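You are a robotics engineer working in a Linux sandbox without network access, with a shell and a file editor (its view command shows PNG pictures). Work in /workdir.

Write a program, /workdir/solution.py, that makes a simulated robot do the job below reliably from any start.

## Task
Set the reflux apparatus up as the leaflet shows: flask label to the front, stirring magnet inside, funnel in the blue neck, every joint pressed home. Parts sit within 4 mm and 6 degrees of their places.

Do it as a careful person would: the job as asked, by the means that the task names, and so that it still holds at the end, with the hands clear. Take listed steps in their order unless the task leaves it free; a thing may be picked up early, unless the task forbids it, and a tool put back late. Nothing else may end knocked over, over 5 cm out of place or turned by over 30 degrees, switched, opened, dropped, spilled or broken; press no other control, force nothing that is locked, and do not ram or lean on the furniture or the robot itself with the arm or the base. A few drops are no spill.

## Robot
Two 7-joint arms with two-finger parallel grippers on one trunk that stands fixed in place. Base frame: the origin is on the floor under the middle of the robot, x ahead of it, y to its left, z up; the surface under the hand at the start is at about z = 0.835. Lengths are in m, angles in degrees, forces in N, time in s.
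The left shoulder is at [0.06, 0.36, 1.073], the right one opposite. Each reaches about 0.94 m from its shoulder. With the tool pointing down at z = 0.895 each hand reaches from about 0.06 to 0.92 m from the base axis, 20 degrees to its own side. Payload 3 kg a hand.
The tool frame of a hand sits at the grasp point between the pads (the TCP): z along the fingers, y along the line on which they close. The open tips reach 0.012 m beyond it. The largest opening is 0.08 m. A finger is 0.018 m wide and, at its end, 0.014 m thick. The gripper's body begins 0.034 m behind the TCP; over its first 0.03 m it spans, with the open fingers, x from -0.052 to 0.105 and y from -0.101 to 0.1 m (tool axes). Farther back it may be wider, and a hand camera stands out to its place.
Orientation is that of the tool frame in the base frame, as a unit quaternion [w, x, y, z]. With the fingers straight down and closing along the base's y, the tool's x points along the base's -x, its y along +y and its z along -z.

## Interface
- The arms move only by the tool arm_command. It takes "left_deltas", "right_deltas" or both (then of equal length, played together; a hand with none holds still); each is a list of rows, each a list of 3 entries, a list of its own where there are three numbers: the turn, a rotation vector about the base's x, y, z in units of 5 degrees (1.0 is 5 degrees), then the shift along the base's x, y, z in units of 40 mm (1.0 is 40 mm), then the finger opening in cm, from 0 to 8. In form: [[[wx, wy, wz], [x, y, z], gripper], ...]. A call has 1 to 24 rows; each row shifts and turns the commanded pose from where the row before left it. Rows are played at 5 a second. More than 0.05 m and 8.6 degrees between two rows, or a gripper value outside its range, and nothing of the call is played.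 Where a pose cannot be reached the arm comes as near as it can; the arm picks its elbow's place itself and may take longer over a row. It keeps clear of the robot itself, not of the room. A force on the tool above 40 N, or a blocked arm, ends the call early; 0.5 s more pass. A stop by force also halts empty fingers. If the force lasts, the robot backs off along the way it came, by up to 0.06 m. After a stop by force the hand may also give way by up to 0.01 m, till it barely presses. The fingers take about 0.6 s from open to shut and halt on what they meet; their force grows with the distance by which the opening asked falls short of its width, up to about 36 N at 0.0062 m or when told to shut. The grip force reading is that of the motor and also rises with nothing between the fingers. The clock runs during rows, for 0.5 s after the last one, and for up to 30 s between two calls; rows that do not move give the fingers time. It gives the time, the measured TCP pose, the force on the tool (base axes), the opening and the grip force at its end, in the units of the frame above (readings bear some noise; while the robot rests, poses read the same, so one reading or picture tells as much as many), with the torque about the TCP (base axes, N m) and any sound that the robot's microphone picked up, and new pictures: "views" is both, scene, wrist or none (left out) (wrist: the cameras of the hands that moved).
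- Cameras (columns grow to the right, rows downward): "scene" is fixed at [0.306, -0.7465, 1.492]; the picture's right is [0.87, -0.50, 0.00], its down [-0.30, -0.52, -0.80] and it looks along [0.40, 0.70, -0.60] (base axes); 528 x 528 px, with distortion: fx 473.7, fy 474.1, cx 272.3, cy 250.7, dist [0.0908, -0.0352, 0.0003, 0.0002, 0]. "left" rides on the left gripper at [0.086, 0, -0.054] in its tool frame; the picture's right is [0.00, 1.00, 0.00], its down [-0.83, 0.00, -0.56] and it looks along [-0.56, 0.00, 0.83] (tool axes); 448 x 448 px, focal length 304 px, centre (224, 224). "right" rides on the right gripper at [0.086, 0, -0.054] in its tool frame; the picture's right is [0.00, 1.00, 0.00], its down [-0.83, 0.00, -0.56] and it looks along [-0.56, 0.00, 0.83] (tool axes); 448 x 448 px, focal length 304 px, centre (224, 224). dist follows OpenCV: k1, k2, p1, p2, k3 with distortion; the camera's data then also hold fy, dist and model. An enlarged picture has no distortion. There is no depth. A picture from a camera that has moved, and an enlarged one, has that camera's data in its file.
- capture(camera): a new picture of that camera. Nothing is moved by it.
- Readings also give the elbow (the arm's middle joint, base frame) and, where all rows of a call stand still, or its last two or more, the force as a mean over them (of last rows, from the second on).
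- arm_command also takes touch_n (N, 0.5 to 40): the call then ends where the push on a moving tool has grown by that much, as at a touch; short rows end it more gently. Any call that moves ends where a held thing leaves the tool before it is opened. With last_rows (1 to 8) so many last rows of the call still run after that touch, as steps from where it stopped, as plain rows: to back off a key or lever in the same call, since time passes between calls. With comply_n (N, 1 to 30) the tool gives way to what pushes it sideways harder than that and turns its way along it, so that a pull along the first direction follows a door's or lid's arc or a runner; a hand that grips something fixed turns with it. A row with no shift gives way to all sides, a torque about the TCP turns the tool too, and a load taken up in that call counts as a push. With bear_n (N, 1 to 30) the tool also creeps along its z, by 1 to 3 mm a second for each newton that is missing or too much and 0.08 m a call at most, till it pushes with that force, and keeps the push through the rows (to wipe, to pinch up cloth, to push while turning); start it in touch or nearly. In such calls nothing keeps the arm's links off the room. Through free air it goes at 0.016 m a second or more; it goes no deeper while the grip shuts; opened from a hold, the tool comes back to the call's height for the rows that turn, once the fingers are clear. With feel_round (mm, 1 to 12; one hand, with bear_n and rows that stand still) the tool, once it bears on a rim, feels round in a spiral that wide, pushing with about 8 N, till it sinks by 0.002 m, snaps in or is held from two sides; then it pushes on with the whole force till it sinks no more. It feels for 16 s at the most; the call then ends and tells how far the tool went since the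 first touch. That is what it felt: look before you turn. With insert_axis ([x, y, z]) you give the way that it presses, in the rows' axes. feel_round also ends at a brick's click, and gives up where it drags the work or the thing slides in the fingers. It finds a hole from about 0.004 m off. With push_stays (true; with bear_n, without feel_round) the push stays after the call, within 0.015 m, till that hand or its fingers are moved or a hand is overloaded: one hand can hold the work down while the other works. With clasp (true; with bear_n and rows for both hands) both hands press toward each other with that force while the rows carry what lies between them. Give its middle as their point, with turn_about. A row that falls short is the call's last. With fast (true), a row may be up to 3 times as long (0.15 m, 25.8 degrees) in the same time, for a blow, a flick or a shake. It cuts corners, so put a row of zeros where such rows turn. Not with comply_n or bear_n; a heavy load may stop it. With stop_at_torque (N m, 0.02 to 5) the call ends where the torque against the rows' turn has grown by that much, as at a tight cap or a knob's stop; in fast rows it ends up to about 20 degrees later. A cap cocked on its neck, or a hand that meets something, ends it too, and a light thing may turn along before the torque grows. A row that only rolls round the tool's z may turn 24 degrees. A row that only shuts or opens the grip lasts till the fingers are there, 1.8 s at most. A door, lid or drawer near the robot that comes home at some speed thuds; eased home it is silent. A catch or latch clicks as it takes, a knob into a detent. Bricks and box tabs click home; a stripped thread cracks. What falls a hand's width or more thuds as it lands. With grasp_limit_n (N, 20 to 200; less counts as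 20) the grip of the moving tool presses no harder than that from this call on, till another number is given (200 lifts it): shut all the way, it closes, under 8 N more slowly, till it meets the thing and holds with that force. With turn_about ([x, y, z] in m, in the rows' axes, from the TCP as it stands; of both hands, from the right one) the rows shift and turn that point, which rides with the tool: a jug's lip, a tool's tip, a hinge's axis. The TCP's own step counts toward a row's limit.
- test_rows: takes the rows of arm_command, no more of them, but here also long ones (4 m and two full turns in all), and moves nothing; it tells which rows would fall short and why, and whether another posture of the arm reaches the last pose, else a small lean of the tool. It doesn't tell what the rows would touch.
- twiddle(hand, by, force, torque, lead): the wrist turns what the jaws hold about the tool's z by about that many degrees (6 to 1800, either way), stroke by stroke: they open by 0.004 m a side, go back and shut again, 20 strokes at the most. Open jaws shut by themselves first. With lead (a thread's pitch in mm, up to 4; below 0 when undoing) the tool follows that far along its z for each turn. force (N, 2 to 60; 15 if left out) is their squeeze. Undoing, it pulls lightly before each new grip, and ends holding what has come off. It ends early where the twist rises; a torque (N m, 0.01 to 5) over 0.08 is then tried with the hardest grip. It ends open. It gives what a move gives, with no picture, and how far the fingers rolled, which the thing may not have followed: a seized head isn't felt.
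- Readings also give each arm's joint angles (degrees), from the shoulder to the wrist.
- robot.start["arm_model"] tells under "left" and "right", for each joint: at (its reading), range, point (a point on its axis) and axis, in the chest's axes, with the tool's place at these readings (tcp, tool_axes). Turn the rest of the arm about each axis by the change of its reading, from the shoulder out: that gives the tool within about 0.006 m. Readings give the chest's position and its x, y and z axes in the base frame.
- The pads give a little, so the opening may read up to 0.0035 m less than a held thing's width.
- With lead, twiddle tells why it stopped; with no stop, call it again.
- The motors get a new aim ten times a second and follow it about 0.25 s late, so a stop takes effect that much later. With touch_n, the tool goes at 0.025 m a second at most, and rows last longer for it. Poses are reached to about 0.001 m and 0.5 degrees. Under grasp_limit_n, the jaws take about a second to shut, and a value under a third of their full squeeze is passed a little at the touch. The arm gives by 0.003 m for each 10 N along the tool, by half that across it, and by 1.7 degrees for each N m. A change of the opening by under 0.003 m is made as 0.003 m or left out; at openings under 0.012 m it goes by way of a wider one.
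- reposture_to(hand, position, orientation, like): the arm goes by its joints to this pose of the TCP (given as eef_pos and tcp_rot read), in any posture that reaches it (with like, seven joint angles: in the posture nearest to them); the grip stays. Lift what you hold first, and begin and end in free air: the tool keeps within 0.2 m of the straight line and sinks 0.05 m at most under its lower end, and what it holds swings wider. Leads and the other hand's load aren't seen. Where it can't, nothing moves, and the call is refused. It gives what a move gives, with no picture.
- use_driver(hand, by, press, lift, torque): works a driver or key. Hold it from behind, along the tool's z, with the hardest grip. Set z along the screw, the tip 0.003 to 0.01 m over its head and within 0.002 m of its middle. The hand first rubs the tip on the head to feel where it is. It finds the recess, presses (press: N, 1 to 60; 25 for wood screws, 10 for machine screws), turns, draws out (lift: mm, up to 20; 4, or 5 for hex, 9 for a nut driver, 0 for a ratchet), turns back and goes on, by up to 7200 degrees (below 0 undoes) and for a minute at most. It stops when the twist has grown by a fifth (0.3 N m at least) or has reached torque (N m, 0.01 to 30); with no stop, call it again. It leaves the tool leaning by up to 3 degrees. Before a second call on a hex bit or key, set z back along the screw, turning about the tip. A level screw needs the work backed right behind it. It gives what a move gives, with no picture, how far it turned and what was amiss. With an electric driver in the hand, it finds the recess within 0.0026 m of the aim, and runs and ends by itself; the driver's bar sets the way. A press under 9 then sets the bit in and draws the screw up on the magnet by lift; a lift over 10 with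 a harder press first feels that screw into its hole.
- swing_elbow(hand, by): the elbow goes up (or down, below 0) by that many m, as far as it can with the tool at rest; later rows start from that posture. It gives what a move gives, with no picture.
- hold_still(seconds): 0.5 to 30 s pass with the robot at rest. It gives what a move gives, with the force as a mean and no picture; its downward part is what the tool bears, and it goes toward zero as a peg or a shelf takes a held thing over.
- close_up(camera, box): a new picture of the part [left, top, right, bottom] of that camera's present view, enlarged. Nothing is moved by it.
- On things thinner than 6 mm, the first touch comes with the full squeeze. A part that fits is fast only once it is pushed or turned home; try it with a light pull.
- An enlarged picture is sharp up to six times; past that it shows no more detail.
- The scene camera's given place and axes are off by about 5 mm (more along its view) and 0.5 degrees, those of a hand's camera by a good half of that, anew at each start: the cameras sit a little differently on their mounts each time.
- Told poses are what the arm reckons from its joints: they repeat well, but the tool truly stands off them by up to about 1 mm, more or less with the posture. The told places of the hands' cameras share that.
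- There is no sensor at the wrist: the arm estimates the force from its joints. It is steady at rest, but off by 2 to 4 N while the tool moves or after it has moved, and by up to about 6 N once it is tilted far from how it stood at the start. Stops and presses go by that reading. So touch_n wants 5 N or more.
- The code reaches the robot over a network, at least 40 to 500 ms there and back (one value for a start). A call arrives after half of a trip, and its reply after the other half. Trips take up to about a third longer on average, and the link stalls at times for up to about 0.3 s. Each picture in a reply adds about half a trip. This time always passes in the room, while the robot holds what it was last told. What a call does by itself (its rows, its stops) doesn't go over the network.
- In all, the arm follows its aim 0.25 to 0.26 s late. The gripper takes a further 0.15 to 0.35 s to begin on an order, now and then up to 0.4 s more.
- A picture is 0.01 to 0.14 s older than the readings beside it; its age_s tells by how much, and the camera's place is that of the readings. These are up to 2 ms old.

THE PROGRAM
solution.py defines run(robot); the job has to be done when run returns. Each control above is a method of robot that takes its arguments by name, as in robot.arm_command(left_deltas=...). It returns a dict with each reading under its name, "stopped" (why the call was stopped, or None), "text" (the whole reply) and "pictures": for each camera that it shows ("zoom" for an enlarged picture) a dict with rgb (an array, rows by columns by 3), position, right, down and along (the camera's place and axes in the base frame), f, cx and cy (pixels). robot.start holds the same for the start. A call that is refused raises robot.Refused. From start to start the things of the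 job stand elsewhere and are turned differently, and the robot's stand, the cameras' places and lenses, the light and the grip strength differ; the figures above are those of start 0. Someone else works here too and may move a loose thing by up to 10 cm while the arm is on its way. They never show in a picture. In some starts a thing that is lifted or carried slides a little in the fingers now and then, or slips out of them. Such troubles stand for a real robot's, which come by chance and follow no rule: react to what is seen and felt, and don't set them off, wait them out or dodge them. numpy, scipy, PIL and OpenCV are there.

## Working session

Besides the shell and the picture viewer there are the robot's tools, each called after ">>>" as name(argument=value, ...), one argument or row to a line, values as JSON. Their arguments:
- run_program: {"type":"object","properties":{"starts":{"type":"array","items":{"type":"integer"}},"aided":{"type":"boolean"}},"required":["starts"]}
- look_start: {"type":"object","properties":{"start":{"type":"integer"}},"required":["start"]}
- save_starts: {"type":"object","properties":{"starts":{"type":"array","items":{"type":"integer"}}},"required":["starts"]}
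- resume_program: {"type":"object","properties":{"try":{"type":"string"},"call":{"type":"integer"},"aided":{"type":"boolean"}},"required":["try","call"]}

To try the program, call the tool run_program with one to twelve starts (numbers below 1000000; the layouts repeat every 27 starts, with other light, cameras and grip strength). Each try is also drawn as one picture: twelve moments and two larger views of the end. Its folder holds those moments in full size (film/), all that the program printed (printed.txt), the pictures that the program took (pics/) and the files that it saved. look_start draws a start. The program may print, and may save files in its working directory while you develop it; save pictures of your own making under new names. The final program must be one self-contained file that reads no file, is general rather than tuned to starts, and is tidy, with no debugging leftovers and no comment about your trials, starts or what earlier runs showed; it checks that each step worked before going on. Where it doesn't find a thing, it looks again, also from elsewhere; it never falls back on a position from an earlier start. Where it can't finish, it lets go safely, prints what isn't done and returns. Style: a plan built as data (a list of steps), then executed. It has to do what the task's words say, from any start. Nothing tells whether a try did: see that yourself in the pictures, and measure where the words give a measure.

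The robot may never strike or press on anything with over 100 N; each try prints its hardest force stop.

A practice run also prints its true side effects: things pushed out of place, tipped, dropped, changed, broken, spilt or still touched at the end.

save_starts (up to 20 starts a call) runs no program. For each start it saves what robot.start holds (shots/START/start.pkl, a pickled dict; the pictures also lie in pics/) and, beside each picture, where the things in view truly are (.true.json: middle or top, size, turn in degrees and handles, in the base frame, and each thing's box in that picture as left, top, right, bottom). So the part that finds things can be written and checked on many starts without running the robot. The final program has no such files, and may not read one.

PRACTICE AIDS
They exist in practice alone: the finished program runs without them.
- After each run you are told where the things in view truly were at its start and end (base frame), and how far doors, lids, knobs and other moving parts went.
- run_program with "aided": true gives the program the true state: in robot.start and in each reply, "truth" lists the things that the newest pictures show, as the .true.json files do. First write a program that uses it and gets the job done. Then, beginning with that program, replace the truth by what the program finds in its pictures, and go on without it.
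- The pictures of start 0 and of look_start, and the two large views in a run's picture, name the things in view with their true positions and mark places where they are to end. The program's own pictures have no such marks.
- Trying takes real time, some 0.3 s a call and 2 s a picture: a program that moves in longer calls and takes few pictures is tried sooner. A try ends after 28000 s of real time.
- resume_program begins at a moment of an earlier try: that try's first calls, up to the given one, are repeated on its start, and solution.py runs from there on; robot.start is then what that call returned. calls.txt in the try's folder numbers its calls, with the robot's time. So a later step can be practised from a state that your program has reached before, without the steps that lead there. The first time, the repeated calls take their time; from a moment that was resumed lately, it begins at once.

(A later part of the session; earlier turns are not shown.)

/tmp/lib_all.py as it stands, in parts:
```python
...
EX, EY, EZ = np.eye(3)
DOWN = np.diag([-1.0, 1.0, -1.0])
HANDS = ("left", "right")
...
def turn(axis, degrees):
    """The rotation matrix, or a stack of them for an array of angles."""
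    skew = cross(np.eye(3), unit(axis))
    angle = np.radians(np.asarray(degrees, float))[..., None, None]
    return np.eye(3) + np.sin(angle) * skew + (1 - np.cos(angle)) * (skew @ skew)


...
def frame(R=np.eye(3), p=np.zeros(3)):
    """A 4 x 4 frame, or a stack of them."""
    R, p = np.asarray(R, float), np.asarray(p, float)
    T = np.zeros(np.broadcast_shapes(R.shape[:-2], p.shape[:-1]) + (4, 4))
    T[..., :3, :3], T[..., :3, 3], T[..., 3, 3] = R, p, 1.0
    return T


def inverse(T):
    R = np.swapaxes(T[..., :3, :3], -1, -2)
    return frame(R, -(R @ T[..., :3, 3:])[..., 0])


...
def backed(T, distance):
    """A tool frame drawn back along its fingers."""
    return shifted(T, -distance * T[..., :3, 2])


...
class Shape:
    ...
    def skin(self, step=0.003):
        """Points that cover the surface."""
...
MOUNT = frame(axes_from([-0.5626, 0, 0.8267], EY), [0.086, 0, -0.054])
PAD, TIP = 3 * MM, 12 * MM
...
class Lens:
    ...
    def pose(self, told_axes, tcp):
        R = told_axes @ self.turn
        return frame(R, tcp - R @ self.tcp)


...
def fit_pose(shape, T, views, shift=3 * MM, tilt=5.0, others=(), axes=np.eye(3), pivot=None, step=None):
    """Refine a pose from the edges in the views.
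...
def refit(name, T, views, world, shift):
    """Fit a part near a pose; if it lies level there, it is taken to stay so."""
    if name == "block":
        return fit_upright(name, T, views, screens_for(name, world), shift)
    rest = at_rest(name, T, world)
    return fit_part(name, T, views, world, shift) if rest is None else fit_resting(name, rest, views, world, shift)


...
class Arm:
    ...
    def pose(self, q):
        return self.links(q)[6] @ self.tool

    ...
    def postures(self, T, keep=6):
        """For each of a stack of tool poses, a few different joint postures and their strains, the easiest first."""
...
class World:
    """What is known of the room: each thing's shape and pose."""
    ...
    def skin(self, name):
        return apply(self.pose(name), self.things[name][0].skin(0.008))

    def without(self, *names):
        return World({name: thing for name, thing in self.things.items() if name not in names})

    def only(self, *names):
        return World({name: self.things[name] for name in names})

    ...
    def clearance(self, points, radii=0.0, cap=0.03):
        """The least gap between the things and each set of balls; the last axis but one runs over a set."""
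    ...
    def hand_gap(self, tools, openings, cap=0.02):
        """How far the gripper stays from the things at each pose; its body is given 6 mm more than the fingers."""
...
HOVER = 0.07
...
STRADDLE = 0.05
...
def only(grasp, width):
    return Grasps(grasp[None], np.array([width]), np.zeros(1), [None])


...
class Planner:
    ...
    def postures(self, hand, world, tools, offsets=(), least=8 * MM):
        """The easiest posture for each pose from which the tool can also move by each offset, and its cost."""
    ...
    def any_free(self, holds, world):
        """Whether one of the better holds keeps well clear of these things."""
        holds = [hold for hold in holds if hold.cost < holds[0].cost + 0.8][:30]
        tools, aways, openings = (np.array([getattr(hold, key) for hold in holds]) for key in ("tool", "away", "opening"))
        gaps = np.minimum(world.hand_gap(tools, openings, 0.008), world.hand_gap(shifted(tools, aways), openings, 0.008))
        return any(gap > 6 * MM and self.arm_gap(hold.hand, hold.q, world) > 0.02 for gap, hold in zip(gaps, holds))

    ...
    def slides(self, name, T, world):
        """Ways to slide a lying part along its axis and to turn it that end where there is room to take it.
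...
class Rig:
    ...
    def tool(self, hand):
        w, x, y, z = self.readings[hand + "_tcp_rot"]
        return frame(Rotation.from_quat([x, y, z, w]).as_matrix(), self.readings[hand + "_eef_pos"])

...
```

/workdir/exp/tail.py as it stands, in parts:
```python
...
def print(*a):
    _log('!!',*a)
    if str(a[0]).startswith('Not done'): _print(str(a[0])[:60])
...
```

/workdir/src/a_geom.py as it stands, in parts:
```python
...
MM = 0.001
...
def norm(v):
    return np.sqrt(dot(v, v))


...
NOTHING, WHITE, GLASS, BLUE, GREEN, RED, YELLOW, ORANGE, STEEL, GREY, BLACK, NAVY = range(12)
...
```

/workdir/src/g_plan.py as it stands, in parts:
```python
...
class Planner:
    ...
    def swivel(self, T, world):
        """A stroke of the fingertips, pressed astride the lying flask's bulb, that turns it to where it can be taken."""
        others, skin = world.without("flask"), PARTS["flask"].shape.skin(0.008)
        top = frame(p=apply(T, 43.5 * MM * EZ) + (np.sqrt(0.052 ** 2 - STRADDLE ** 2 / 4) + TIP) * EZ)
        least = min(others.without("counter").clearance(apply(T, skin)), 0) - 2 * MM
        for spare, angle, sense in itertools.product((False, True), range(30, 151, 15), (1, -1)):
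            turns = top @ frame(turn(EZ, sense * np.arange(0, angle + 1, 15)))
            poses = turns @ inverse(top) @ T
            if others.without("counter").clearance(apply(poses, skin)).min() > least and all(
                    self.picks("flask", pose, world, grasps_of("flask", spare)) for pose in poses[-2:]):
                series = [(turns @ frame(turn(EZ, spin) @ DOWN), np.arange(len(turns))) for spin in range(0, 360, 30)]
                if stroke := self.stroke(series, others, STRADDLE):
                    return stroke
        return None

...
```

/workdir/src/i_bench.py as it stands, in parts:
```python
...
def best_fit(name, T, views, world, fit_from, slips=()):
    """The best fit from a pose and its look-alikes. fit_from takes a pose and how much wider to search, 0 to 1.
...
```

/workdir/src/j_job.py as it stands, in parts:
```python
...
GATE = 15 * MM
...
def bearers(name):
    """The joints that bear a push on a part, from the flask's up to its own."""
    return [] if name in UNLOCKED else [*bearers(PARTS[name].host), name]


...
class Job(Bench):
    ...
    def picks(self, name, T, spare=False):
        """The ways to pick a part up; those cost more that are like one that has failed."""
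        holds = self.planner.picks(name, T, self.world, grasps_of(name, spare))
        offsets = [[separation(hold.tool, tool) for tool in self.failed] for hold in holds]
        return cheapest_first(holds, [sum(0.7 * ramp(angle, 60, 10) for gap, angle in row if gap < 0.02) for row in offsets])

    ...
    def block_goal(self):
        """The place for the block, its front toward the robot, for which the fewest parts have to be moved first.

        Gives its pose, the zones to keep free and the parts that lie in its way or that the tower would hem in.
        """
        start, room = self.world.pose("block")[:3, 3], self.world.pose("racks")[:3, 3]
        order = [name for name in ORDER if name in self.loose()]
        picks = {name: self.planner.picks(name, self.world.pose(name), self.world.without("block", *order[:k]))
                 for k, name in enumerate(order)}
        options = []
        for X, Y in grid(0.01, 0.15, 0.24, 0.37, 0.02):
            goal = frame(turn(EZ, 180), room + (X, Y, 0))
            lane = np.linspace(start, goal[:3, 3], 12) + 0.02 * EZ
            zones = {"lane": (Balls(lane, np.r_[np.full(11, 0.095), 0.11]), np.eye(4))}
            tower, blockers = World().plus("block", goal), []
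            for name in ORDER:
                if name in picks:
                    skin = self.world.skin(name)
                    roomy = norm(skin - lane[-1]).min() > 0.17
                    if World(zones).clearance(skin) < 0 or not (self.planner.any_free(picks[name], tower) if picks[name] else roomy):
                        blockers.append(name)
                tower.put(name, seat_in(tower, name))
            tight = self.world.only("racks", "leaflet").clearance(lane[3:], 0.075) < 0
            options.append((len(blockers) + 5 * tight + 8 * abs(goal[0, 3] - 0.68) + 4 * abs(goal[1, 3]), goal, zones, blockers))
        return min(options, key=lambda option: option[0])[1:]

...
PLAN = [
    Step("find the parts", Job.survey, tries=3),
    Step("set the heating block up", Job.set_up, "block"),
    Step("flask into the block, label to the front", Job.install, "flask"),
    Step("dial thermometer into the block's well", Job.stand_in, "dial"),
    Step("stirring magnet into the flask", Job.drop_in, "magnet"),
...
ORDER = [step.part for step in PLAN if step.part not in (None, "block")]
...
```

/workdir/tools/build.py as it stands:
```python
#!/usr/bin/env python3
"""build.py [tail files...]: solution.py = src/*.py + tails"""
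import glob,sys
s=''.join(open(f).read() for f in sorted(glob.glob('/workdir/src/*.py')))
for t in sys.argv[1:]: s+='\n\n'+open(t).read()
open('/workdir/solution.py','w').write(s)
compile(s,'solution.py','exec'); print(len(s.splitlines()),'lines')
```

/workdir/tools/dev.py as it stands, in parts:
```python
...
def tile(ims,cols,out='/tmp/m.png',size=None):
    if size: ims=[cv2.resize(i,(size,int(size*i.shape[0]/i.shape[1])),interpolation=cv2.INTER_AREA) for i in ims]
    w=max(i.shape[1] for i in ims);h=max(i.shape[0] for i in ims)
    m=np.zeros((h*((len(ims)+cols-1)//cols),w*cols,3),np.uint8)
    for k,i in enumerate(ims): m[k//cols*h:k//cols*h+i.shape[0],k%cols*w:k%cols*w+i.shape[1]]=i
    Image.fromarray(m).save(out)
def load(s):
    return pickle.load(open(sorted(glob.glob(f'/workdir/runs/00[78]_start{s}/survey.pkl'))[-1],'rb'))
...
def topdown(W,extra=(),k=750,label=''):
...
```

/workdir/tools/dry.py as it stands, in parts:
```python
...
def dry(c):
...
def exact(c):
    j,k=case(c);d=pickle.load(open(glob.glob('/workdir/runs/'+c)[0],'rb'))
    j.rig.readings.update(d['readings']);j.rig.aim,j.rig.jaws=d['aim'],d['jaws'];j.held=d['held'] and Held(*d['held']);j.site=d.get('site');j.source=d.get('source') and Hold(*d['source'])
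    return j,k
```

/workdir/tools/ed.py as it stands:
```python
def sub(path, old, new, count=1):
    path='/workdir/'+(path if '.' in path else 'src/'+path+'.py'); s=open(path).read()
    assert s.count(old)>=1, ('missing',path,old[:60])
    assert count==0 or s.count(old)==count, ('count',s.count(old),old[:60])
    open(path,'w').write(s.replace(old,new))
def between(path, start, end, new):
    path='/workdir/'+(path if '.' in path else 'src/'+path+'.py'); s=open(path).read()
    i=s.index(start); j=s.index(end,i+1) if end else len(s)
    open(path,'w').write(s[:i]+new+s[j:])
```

```bash
cd /workdir && python3 - <<'EOF'
import pickle,numpy as np
np.set_printoptions(precision=3,suppress=True,linewidth=200)
f=open('runs/041_start61/rec.pkl','rb')
while True:
    try: c,h,aim,tool,q,F,M,rest=pickle.load(f)
    except EOFError: break
    if 370<c<386 or 442<c<456: print(c,h,aim[:3,3],tool[:3,3],round(np.degrees(np.arctan2(tool[1,0],tool[0,0]))),F,M)
EOF
grep -n "def creep" -A16 src/j_job.py; sed -n 370,392p runs/041_start61/calls.txt | cut -c1-100 | head -5; ls runs/041_start61/pics | sed -n 20,40p
```

```text
375 left [0.807 0.169 1.016] [0.807 0.169 1.017] 60 [-0.7  1.1 -0.2] [ 0.06 -0.31  0.17]
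377 left [0.807 0.17  0.976] [0.807 0.17  0.977] 60 [-0.1  1.2 -0.4] [-0.34 -0.03  0.04]
378 left [0.807 0.17  0.946] [0.807 0.17  0.946] 60 [ 0.4 -0.3 -0.4] [0.   0.01 0.13]
379 left [0.807 0.17  0.942] [0.807 0.17  0.943] 60 [-0.1  0.2  0.8] [-0.02 -0.05  0.07]
381 left [0.807 0.17  0.942] [0.807 0.17  0.943] -15 [-0.6  0.2 -0.3] [-0.17  0.08  0.19]
382 left [0.807 0.17  1.012] [0.807 0.17  1.014] -15 [ 0.2  1.1 -2.2] [-0.21 -0.06  0.19]
385 left [0.797 0.091 1.053] [0.797 0.091 1.053] -23 [-0.5  1.1 -0.1] [-0.34 -0.08  0.09]
446 left [0.807 0.17  1.016] [0.807 0.169 1.016] 60 [-1.1 -0.3  0.4] [-0.18 -0.1   0.  ]
448 left [0.807 0.17  0.976] [0.807 0.17  0.976] 60 [-0.5 -0.3  0. ] [-0.16 -0.03  0.26]
449 left [0.807 0.17  0.946] [0.807 0.17  0.947] 60 [-0.6  0.9 -0.1] [-0.13 -0.05  0.26]
450 left [0.807 0.17  0.942] [0.807 0.17  0.943] 60 [-0.4 -0.2  1. ] [ 0.08 -0.05  0.25]
452 left [0.807 0.17  0.942] [0.807 0.169 0.943] -15 [0.9 0.4 1.5] [-0.23  0.07  0.18]
453 left [0.807 0.17  1.012] [0.807 0.17  1.012] -15 [-1.2  0.9 -0.7] [-0.03 -0.05  0.27]
32:    def creep(self, hand, goal, slack):
33-        """Move gently to a pose. Gives whether the tool came within the slack of it before it touched anything."""
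34-        reply = self.rig.move(hand, goal, 0.01, gently=6 * MM, touch_n=TOUCH)
35-        return not reply["stopped"] or separation(self.rig.tool(hand), goal)[0] < slack
36-
37-    def descend(self, hand, name, goal, slack=4 * MM):
38-        """Creep from the present pose to one at a part; where something is in the way, go back."""
39-        start = self.rig.aim[hand]
40-        if not self.creep(hand, goal, slack):
41-            self.rig.move(hand, start)
42-            self.lost.add(name)
43-            raise Trouble(f"something is in the way at the {name}")
44-
45-    def take(self, name, hold):
46-        """Pick a part up."""
47-        hand, before = hold.hand, self.world.pose(name)
48-        self.failed.append(hold.tool)
370 633.8 s capture
371 644.9 s arm_command
372 646.2 s reposture_to
373 647.6 s reposture_to
374 648.5 s reposture_to
350_right.png
355_right.json
355_right.png
359_right.json
359_right.png
363_right.json
363_right.png
368_right.json
368_right.png
372_right.json
372_right.png
383_left.json
383_left.png
388_left.json
388_left.png
399_left.json
399_left.png
404_left.json
404_left.png
407_left.json
407_left.png
```

```bash
cd /workdir && python3 - <<'EOF'
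exec(open('/workdir/tools/ed.py').read())
sub('g_plan','(np.sqrt(0.052 ** 2 - STRADDLE ** 2 / 4) + TIP) * EZ','(0.039 + TIP) * EZ')
EOF
python3 tools/build.py exp/tail.py; ls runs/041_start61/sub_* | head -3; echo /workdir/runs/041_start61/sub_370.pkl > resume.txt
```

```text
3169 lines
runs/041_start61/sub_370.pkl
runs/041_start61/sub_394.pkl
runs/041_start61/sub_417.pkl
```

>>> resume_program(
  try="runs/041_start61",
  call=370,
  aided=true,
)

```text
start 61: the program ran to its end; ended at 1152 s after 281 calls; force stops 0; side effects: none; picture: runs/042_start61/film.png
truly, at the start (base frame, m): heating block middle [0.743, -0.03, 0.864], turned -90.0 degrees; stirring magnet middle [0.625, -0.39, 0.868], turned -90.0 degrees; dial thermometer middle [0.898, 0.124, 0.852], turned -63.0 degrees; three-neck flask middle [0.697, 0.14, 0.884], turned -25.0 degrees; thermometer adaptor middle [0.625, -0.118, 0.845], turned -86.0 degrees; rubber sleeve middle [0.621, -0.333, 0.872], turned -98.0 degrees; stem thermometer middle [0.776, 0.301, 0.925], turned -90.0 degrees; dropping funnel middle [0.739, -0.136, 0.85], turned -107.0 degrees; funnel stopper middle [0.782, -0.225, 0.845], turned -88.0 degrees; coil condenser middle [0.857, -0.19, 0.848], turned -179.0 degrees; drying tube middle [0.684, -0.4, 0.847], turned 97.0 degrees; vented bung middle [0.604, -0.077, 0.845], turned 46.0 degrees; leaflet middle [1.009, -0.23, 0.968], turned -90.0 degrees
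truly, at the end (base frame, m): heating block middle [0.678, 0.047, 0.864], turned -91.0 degrees; stirring magnet middle [0.625, -0.39, 0.868], turned -90.0 degrees; dial thermometer middle [0.954, 0.199, 0.845], turned -178.0 degrees; three-neck flask middle [0.68, 0.047, 0.911], turned -90.0 degrees; thermometer adaptor middle [0.625, -0.118, 0.845], turned -86.0 degrees; rubber sleeve middle [0.621, -0.333, 0.872], turned -98.0 degrees; stem thermometer middle [0.776, 0.301, 0.925], turned -90.0 degrees; dropping funnel middle [0.813, -0.36, 0.85], turned -180.0 degrees; funnel stopper middle [0.782, -0.225, 0.845], turned -88.0 degrees; coil condenser middle [0.857, -0.19, 0.848], turned -179.0 degrees; drying tube middle [0.684, -0.4, 0.847], turned 97.0 degrees; vented bung middle [0.603, -0.076, 0.845], turned 78.0 degrees; bench balance tare key middle [0.703, 0.521, 0.939], slid to -0.0 (shut 0.0, open 0.002)
truly, parts that move: spares drawer slides from 0 (shut) to 350 (open) mm: 0 at the start, 0 to 0 on the way, 0 at the end; bench balance tare key slides from 0 (shut) to 2 (open) mm: -0 at the start, -0 to -0 on the way, -0 at the end
Not done, because the fingers cannot get at the dial: dial t
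```

```bash
cd /workdir; cut -c1-170 runs/042_start61/log.txt | grep -v " gw " | grep -v refit; grep -n '"dial"' src/*.py | head -20
```

```text
[370 634s c1] STEP flask into the block, label to the front
[370 634s c3]  nudge flask left 4.95 6 0.0mm 75.0d
[394 674s c12]   search flask 3 q0.68 m0.49 [834.6 152.3 877.2] [ 0.48 -0.77 -0.43] 157 err[ 2 -1  0]
[394 674s c15]  nudge flask left 3.87 5 0.0mm 60.0d
[418 723s c23]   search flask 3 q0.69 m0.49 [807.9 144.5 876.8] [-0.02 -0.9  -0.43] 88 err[1 0 0]
[418 723s c25]  nudge flask left 2.95 4 0.0mm 45.0d
[442 767s c35]   search flask 3 q0.71 m0.52 [801.  148.2 877.2] [-0.32 -0.84 -0.43] 70 err[ 1 -1  0]
[442 767s c42]  take flask right tilt30 cost1.35 key(False, 131, np.float64(210.0)) open28
[464 814s c49]   held flask q0.68 tip [  9.3   2.4 -20.9] 14.2d w18.4 err[ 2  0 -1]
[464 814s c49]  put_down flask [660.5 189.8 835.6]
[493 857s c59]   search flask 3 q0.67 m0.42 [660.  187.1 903.2] [-0. -0.  1.] -31 err[0 0 1] yaw+0
[493 857s c61]  take flask left tilt0 cost0.12 key(False, 0, np.float64(105.0)) open50
[507 893s c70]   held flask q0.69 tip [ 0.1  0.1 -0.1] 0.8d w29.9 err[ 0 -1  2] yaw-0
[525 920s c72]   host block q0.82 [0.81 0.84] [ 0.1 -0.1  0.5] 0.1d
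[526 920s c80]   held flask q0.66 tip [ 0.2  0.7 -1.6] 1.0d w29.9 err[0 1 1] yaw+0
[527 930s c80]  lined left tilt1 cost0.00 keyNone open52
[534 938s c80]   sunk tip-seat [ 0.   0.4 37.7] 0.2d w29.9
[536 941s c80]   inserted tip-seat [0.3 0.5 1.4] 0.1d
[545 952s c80]   HEARD snap
[546 954s c80]   pressed [1] locked 1 set() tip-seat [ 0.7 -0.5 -0.1] 0.3d
[549 959s c80] STEP dial thermometer into the block's well
[549 959s c88] !! Hemmed the fingers cannot get at the dial
[569 990s c92]   search dial 3 q0.76 m0.65 [954.  199.1 845.1] [-0.05  0.98  0.17] -88 err[0 0 0]
[569 990s c98] !! Hemmed the fingers cannot get at the dial
[582 1012s c101]   search dial 3 q0.81 m0.72 [954.3 199.2 845.4] [-0.04  0.99  0.17] -89 err[0 0 0]
[582 1012s c107] !! Hemmed the fingers cannot get at the dial
[595 1034s c111]   search dial 3 q0.79 m0.70 [954.2 199.3 845.5] [-0.04  0.98  0.17] -89 err[0 0 0]
[595 1034s c121] !! Hemmed the fingers cannot get at the dial
[607 1059s c124]   search dial 3 q0.80 m0.74 [954.2 199.4 845.4] [-0.04  0.98  0.17] -89 err[0 0 0]
[607 1059s c131] !! Hemmed the fingers cannot get at the dial
[620 1082s c135]   search dial 3 q0.80 m0.71 [954.3 199.2 845.5] [-0.04  0.98  0.17] -90 err[0 0 0]
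[620 1082s c142] !! Hemmed the fingers cannot get at the dial
[632 1104s c147]   search dial 3 q0.80 m0.73 [954.2 199.5 845.1] [-0.04  0.98  0.17] -91 err[0 0 0]
[632 1104s c157] !! Hemmed the fingers cannot get at the dial
[645 1132s c161]   search dial 3 q0.79 m0.71 [954.2 199.1 845.4] [-0.04  0.98  0.17] -91 err[0 0 0]
[645 1132s c168] !! Hemmed the fingers cannot get at the dial
[645 1132s c168] !! Not done, because the fingers cannot get at the dial: dial thermometer into the block's well; stirring magnet into the flask; adaptor into the red nec
[651 1152s c168] END real 465s open 0 rss 246
src/b_parts.py:159:    "dial": Part(dial_shape(), "block", (57.9, 52.2, 4), 33, lying=(92, 80.5),
src/d_find.py:410:    middle, slips = PARTS[name].shape.middle * EZ, (11 * MM, -11 * MM) * (name == "dial")
src/g_plan.py:34:    low, high = (82 * MM, 94 * MM) if name == "dial" else np.array(part.shape.bounds)[:, 2]
src/g_plan.py:36:        offset = frame(p=np.multiply((aside, 0, -12 * (name == "dial")), MM))
src/g_plan.py:54:        slim = width < 0.028 or name == "dial" or (spare and name == "flask")
src/j_job.py:7:UNLOCKED = ("block", "dial", "magnet")
src/j_job.py:18:    front = world.pose("block")[:3, 0] - EX if name in ("flask", "dial") else world.pose("flask")[:3, 0]
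src/j_job.py:191:                slidable = abs(T[2, 2]) < 0.7 and name not in ("flask", "dial")
src/j_job.py:574:    Step("dial thermometer into the block's well", Job.stand_in, "dial"),
```

```bash
cd /workdir && ls runs/042_start61/*.pkl | tr '\n' ' '; cat > /tmp/d1.py <<'EOF'
import sys; sys.argv=['x','-f']
exec(open('/workdir/tools/dry.py').read())
j,k=exact('042_start61/sub_569.pkl');W=j.world;T=W.pose('dial');P=j.planner
print(T.round(3)); print({n:(W.only(n).clearance(W.skin('dial'))*1e3).round() for n in W.things if n!='dial'})
paths=list(P.slides('dial',T,W));print(len(paths))
ok=[p for p in paths[:600:3] if P.picks('dial',p[-1]@inverse(p[0])@T,W)];print(len(ok),[len(p) for p in ok[:8]])
if paths:
  p=(ok or paths)[0];print(p[0].round(3),p[-1].round(3))
  for lean in (0,12,24,36,48):
    for s in (90,-90,0,180):
      t=backed(frame(turn(EY,-lean)@p[:,:3,:3]@turn(EZ,s)@DOWN,p[:,:3,3]),TIP)
      print(lean,s,(W.without('dial').hand_gap(t[:1],0)*1e3).round(),[P.postures(h,W.without('dial'),t[:1],[-HOVER*t[0,:3,2]])[1].round(2) for h in HANDS])
tile([topdown(W,k=550)],1)
EOF
OMP_NUM_THREADS=1 python3 -W ignore /tmp/d1.py
```

```text
runs/042_start61/ck_370.pkl runs/042_start61/ck_549.pkl runs/042_start61/ck_651.pkl runs/042_start61/rec.pkl runs/042_start61/search_394.pkl runs/042_start61/search_418.pkl runs/042_start61/search_442.pkl runs/042_start61/search_493.pkl runs/042_start61/search_569.pkl runs/042_start61/search_582.pkl runs/042_start61/search_595.pkl runs/042_start61/search_607.pkl runs/042_start61/search_620.pkl runs/042_start61/search_632.pkl runs/042_start61/search_645.pkl runs/042_start61/sub_370.pkl runs/042_start61/sub_394.pkl runs/042_start61/sub_418.pkl runs/042_start61/sub_442.pkl runs/042_start61/sub_464.pkl runs/042_start61/sub_493.pkl runs/042_start61/sub_549.pkl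 runs/042_start61/sub_569.pkl runs/042_start61/sub_582.pkl runs/042_start61/sub_595.pkl runs/042_start61/sub_607.pkl runs/042_start61/sub_620.pkl runs/042_start61/sub_632.pkl runs/042_start61/sub_645.pkl [[ 0.005  0.999 -0.045  0.956]
 [-0.165  0.046  0.985  0.153]
 [ 0.986  0.002  0.165  0.838]
 [ 0.     0.     0.     1.   ]]
{'counter': np.float64(0.0), 'racks': np.float64(30.0), 'balance': np.float64(30.0), 'shelf': np.float64(30.0), 'leaflet': np.float64(30.0), 'block': np.float64(30.0), 'drying tube': np.float64(30.0), 'thermometer': np.float64(30.0), 'bung': np.float64(30.0), 'stopper': np.float64(30.0), 'sleeve': np.float64(30.0), 'condenser': np.float64(30.0), 'adaptor': np.float64(30.0), 'magnet': np.float64(30.0), 'funnel': np.float64(30.0), 'flask': np.float64(30.0)}
11662
0 []
[[-0.046 -0.999  0.     0.952]
 [ 0.999 -0.046  0.     0.24 ]
 [ 0.     0.     1.     0.867]
 [ 0.     0.     0.     1.   ]] [[-0.046 -0.999  0.     0.952]
 [ 0.999 -0.046  0.     0.25 ]
 [ 0.     0.     1.     0.867]
 [ 0.     0.     0.     1.   ]]
0 90 [20.] [array([inf]), array([inf])]
0 -90 [20.] [array([inf]), array([inf])]
0 0 [20.] [array([inf]), array([inf])]
0 180 [20.] [array([inf]), array([inf])]
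12 90 [20.] [array([inf]), array([inf])]
12 -90 [20.] [array([inf]), array([inf])]
12 0 [20.] [array([inf]), array([inf])]
12 180 [20.] [array([inf]), array([inf])]
24 90 [20.] [array([inf]), array([inf])]
24 -90 [20.] [array([inf]), array([inf])]
24 0 [20.] [array([inf]), array([inf])]
24 180 [20.] [array([inf]), array([inf])]
36 90 [20.] [array([inf]), array([inf])]
36 -90 [9.] [array([inf]), array([inf])]
36 0 [3.] [array([inf]), array([inf])]
36 180 [3.] [array([inf]), array([inf])]
48 90 [9.] [array([inf]), array([inf])]
48 -90 [-18.] [array([inf]), array([inf])]
48 0 [-19.] [array([inf]), array([inf])]
48 180 [-19.] [array([inf]), array([inf])]
```

```bash
cd /workdir && rm -f resume.txt; python3 tools/build.py; awk 'length>130{print FILENAME": "FNR": "length}' src/*.py; awk 'length>120' solution.py | wc -l; python3 -m pyflakes solution.py 2>&1 | head; python3 - <<'EOF'
import ast,re,collections
s=open('/workdir/solution.py').read();t=ast.parse(s)
names=collections.Counter(re.findall(r'[A-Za-z_]\w*',s))
for n in ast.walk(t):
    if isinstance(n,(ast.FunctionDef,ast.ClassDef)) and names[n.name]<2: print('unused',n.name)
    if isinstance(n,ast.FunctionDef):
        used={x.id for x in ast.walk(n) if isinstance(x,ast.Name) and isinstance(x.ctx,ast.Load)}
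        for x in ast.walk(n):
            if isinstance(x,ast.Name) and isinstance(x.ctx,ast.Store) and x.id not in used and x.id!='_': print('local',n.name,x.id)
        for a in n.args.args:
            if a.arg not in used and a.arg not in('self','_'): print('arg',n.name,a.arg)
for n in t.body:
    if isinstance(n,ast.Assign):
        for x in ast.walk(n.targets[0]):
            if isinstance(x,ast.Name) and names[x.id]<2: print('global',x.id)
    if isinstance(n,(ast.Import,ast.ImportFrom)):
        for a in n.names:
            if names[(a.asname or a.name).split('.')[0]]<2: print('import',a.name)
EOF
head -30 solution.py; tail -14 solution.py; grep -n "open(\|pickle\|print(" solution.py
```

```text
3054 lines
src/c_fit.py: 226: 131
src/i_bench.py: 202: 132
src/j_job.py: 304: 133
src/j_job.py: 398: 132
src/j_job.py: 481: 133
60
python3.13: No module named pyflakes
unused __str__
global NAVY
import collections
import contextlib
import copy
import functools
import itertools
import re

import cv2
import numpy as np
from scipy import ndimage
from scipy.optimize import least_squares
from scipy.spatial.transform import Rotation

# ---------------------------------------------------------------- frames

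MM = 0.001
TABLE = 0.835
EX, EY, EZ = np.eye(3)
DOWN = np.diag([-1.0, 1.0, -1.0])
HANDS = ("left", "right")
OTHER = {"left": "right", "right": "left"}
SIDE = {"left": 1.0, "right": -1.0}


def dot(a, b):
    return np.einsum("...i,...i", a, b)


def cross(a, b):
    a, b, first, second = np.asarray(a), np.asarray(b), [1, 2, 0], [2, 0, 1]
    Step("label still to the front", Job.square_up, tries=2),
    Step("every joint pressed home", Job.secure_all, tries=3),
]
ORDER = [step.part for step in PLAN if step.part not in (None, "block")]


def run(robot):
    job = Job(robot)
    for k, step in enumerate(PLAN):
        trouble = job.attempt(step)
        if trouble:
            print(f"Not done, because {trouble}: " + "; ".join(step.text for step in PLAN[k:]))
            break
    job.withdraw()
3052:            print(f"Not done, because {trouble}: " + "; ".join(step.text for step in PLAN[k:]))
```

```bash
cd /workdir && sed -n 226p src/c_fit.py; sed -n 202p src/i_bench.py; sed -n '304p;398p;481p' src/j_job.py; grep -n "NAVY" -B2 -A3 src/*.py; cat tools/build.py; head -3 src/a_geom.py
```

```text
        T = fit_pose(lines, frame(MOUNT[:3, :3].T, start), views + close_ups, 1.8 * MM, 0.2, pivot=np.zeros(3), step=0.5 * MM).pose
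        fit = best_fit(name, T, views, self.world, lambda start, wide: refit(name, start, views, self.world, shift + 4 * MM * wide))
            if left < 2.5 * MM or (entered and left < 6 * MM and (push > 4 or stalls)) or (stalls > 1 and left < min(dip / 2, GATE)):
            names, since = sorted(self.doubtful, key=lambda name: (len(bearers(name)), ORDER.index(name)))[:1], len(self.rig.clicks)
                    if World(zones).clearance(skin) < 0 or not (self.planner.any_free(picks[name], tower) if picks[name] else roomy):
src/a_geom.py-125-# ---------------------------------------------------------------- shapes
src/a_geom.py-126-
src/a_geom.py:127:NOTHING, WHITE, GLASS, BLUE, GREEN, RED, YELLOW, ORANGE, STEEL, GREY, BLACK, NAVY = range(12)
src/a_geom.py-128-COLOURS = np.array([[45, 45, 45], [215, 215, 210], [120, 125, 125], [25, 70, 170], [30, 150, 60],
src/a_geom.py-129-                    [190, 30, 25], [220, 190, 40], [175, 115, 70], [165, 160, 158], [150, 155, 160],
src/a_geom.py-130-                    [25, 25, 25], [25, 45, 75]], float)
#!/usr/bin/env python3
"""build.py [tail files...]: solution.py = src/*.py + tails"""
import glob,sys
s=''.join(open(f).read() for f in sorted(glob.glob('/workdir/src/*.py')))
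for t in sys.argv[1:]: s+='\n\n'+open(t).read()
open('/workdir/solution.py','w').write(s)
compile(s,'solution.py','exec'); print(len(s.splitlines()),'lines')
import collections
import contextlib
import copy
```

```bash
cd /workdir && cat > /tmp/e3.py <<'EOF'
exec(open('/workdir/tools/ed.py').read())
sub('c_fit','''        T = fit_pose(lines, frame(MOUNT[:3, :3].T, start), views + close_ups, 1.8 * MM, 0.2, pivot=np.zeros(3), step=0.5 * MM).pose''','''        T = fit_pose(lines, frame(MOUNT[:3, :3].T, start), views + close_ups, 1.8 * MM, 0.2,
                     pivot=np.zeros(3), step=0.5 * MM).pose''')
sub('i_bench','''        fit = best_fit(name, T, views, self.world, lambda start, wide: refit(name, start, views, self.world, shift + 4 * MM * wide))''','''        fit = best_fit(name, T, views, self.world,
                       lambda start, wide: refit(name, start, views, self.world, shift + 4 * MM * wide))''')
sub('j_job','''            if left < 2.5 * MM or (entered and left < 6 * MM and (push > 4 or stalls)) or (stalls > 1 and left < min(dip / 2, GATE)):''','''            if (left < 2.5 * MM or (entered and left < 6 * MM and (push > 4 or stalls))
                    or (stalls > 1 and left < min(dip / 2, GATE))):''')
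sub('j_job','''            names, since = sorted(self.doubtful, key=lambda name: (len(bearers(name)), ORDER.index(name)))[:1], len(self.rig.clicks)
''','''            names = sorted(self.doubtful, key=lambda name: (len(bearers(name)), ORDER.index(name)))[:1]
            since = len(self.rig.clicks)
''')
sub('j_job','''                    roomy = norm(skin - lane[-1]).min() > 0.17
                    if World(zones).clearance(skin) < 0 or not (self.planner.any_free(picks[name], tower) if picks[name] else roomy):
''','''                    free = self.planner.any_free(picks[name], tower) if picks[name] else norm(skin - lane[-1]).min() > 0.17
                    if World(zones).clearance(skin) < 0 or not free:
''')
s=open('/workdir/src/a_geom.py').read()
open('/workdir/src/a_geom.py','w').write('''"""Sets a reflux apparatus up with two arms.

The parts are found by fitting models of their shapes to the pictures of the hands' cameras. One hand carries each part
over its host, the other hand's camera measures how it stands there, and it is pressed in till its joint snaps. A joint
that is heard to pop is pressed again. PLAN, at the end of the file, lists the steps.
"""
'''+s)
EOF
python3 /tmp/e3.py; grep -n "COLOURS\|BLACK" src/*.py | head -20
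```

```text
src/a_geom.py:133:NOTHING, WHITE, GLASS, BLUE, GREEN, RED, YELLOW, ORANGE, STEEL, GREY, BLACK, NAVY = range(12)
src/a_geom.py:134:COLOURS = np.array([[45, 45, 45], [215, 215, 210], [120, 125, 125], [25, 70, 170], [30, 150, 60],
src/b_parts.py:104:    return shape.ring((0, 0, 16.3), 3.5, BLACK, RED).ring((0, 0, 0), 6.9, BLACK, RED, -EZ)
src/b_parts.py:205:FINGER_LINES = [((8.5, 9.45, -4), (8.5, 9.45, 8), EX, -EY, BLACK, GREY),
src/b_parts.py:206:                ((-7.5, 8.04, -5.65), (7.5, 8.04, -5.65), (0.5, 0, -1), EZ, BLACK, GREY),
src/b_parts.py:208:                ((8.5, 0, 9.85), (8.5, 8, 9.85), EX, -EZ, BLACK, NOTHING)]
src/c_fit.py:123:            expected = unit(compress(COLOURS[ahead]) - compress(COLOURS[behind]))
```

```bash
cd /workdir && python3 - <<'EOF'
exec(open('/workdir/tools/ed.py').read())
sub('a_geom','GREY, BLACK, NAVY = range(12)','GREY, BLACK = range(11)')
sub('a_geom','[25, 25, 25], [25, 45, 75]], float)','[25, 25, 25]], float)')
EOF
grep -n "\b11\b" src/c_fit.py src/d_find.py src/a_geom.py | head; python3 tools/build.py exp/tail.py; rm -f resume.txt; cp -r src src_bak_C; (OMP_NUM_THREADS=1 python3 -W ignore tools/dry.py -f g3 | tail -3 | cut -c1-200); df -h /workdir | tail -1
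```

```text
src/d_find.py:96:                    screw = (gap[:, :2] > -11).all(1) & (gap[:, 2] > -0.5)
src/d_find.py:410:    middle, slips = PARTS[name].shape.middle * EZ, (11 * MM, -11 * MM) * (name == "dial")
src/a_geom.py:133:NOTHING, WHITE, GLASS, BLUE, GREEN, RED, YELLOW, ORANGE, STEEL, GREY, BLACK = range(11)
3179 lines
g3 OK 72s | take funn r4/1.0 put take cond r15/0.4 put dragr1 115mm1d | flas r35/0.3>r60/0.0 | take dial l23/1.3S put take dial l13/0.3 >l105/0.0 | magn r0/1.0>r0/0.0 | take adap r8/1.3S put take adap
/dev/vda        252G  8.9G   73G  11% /
```

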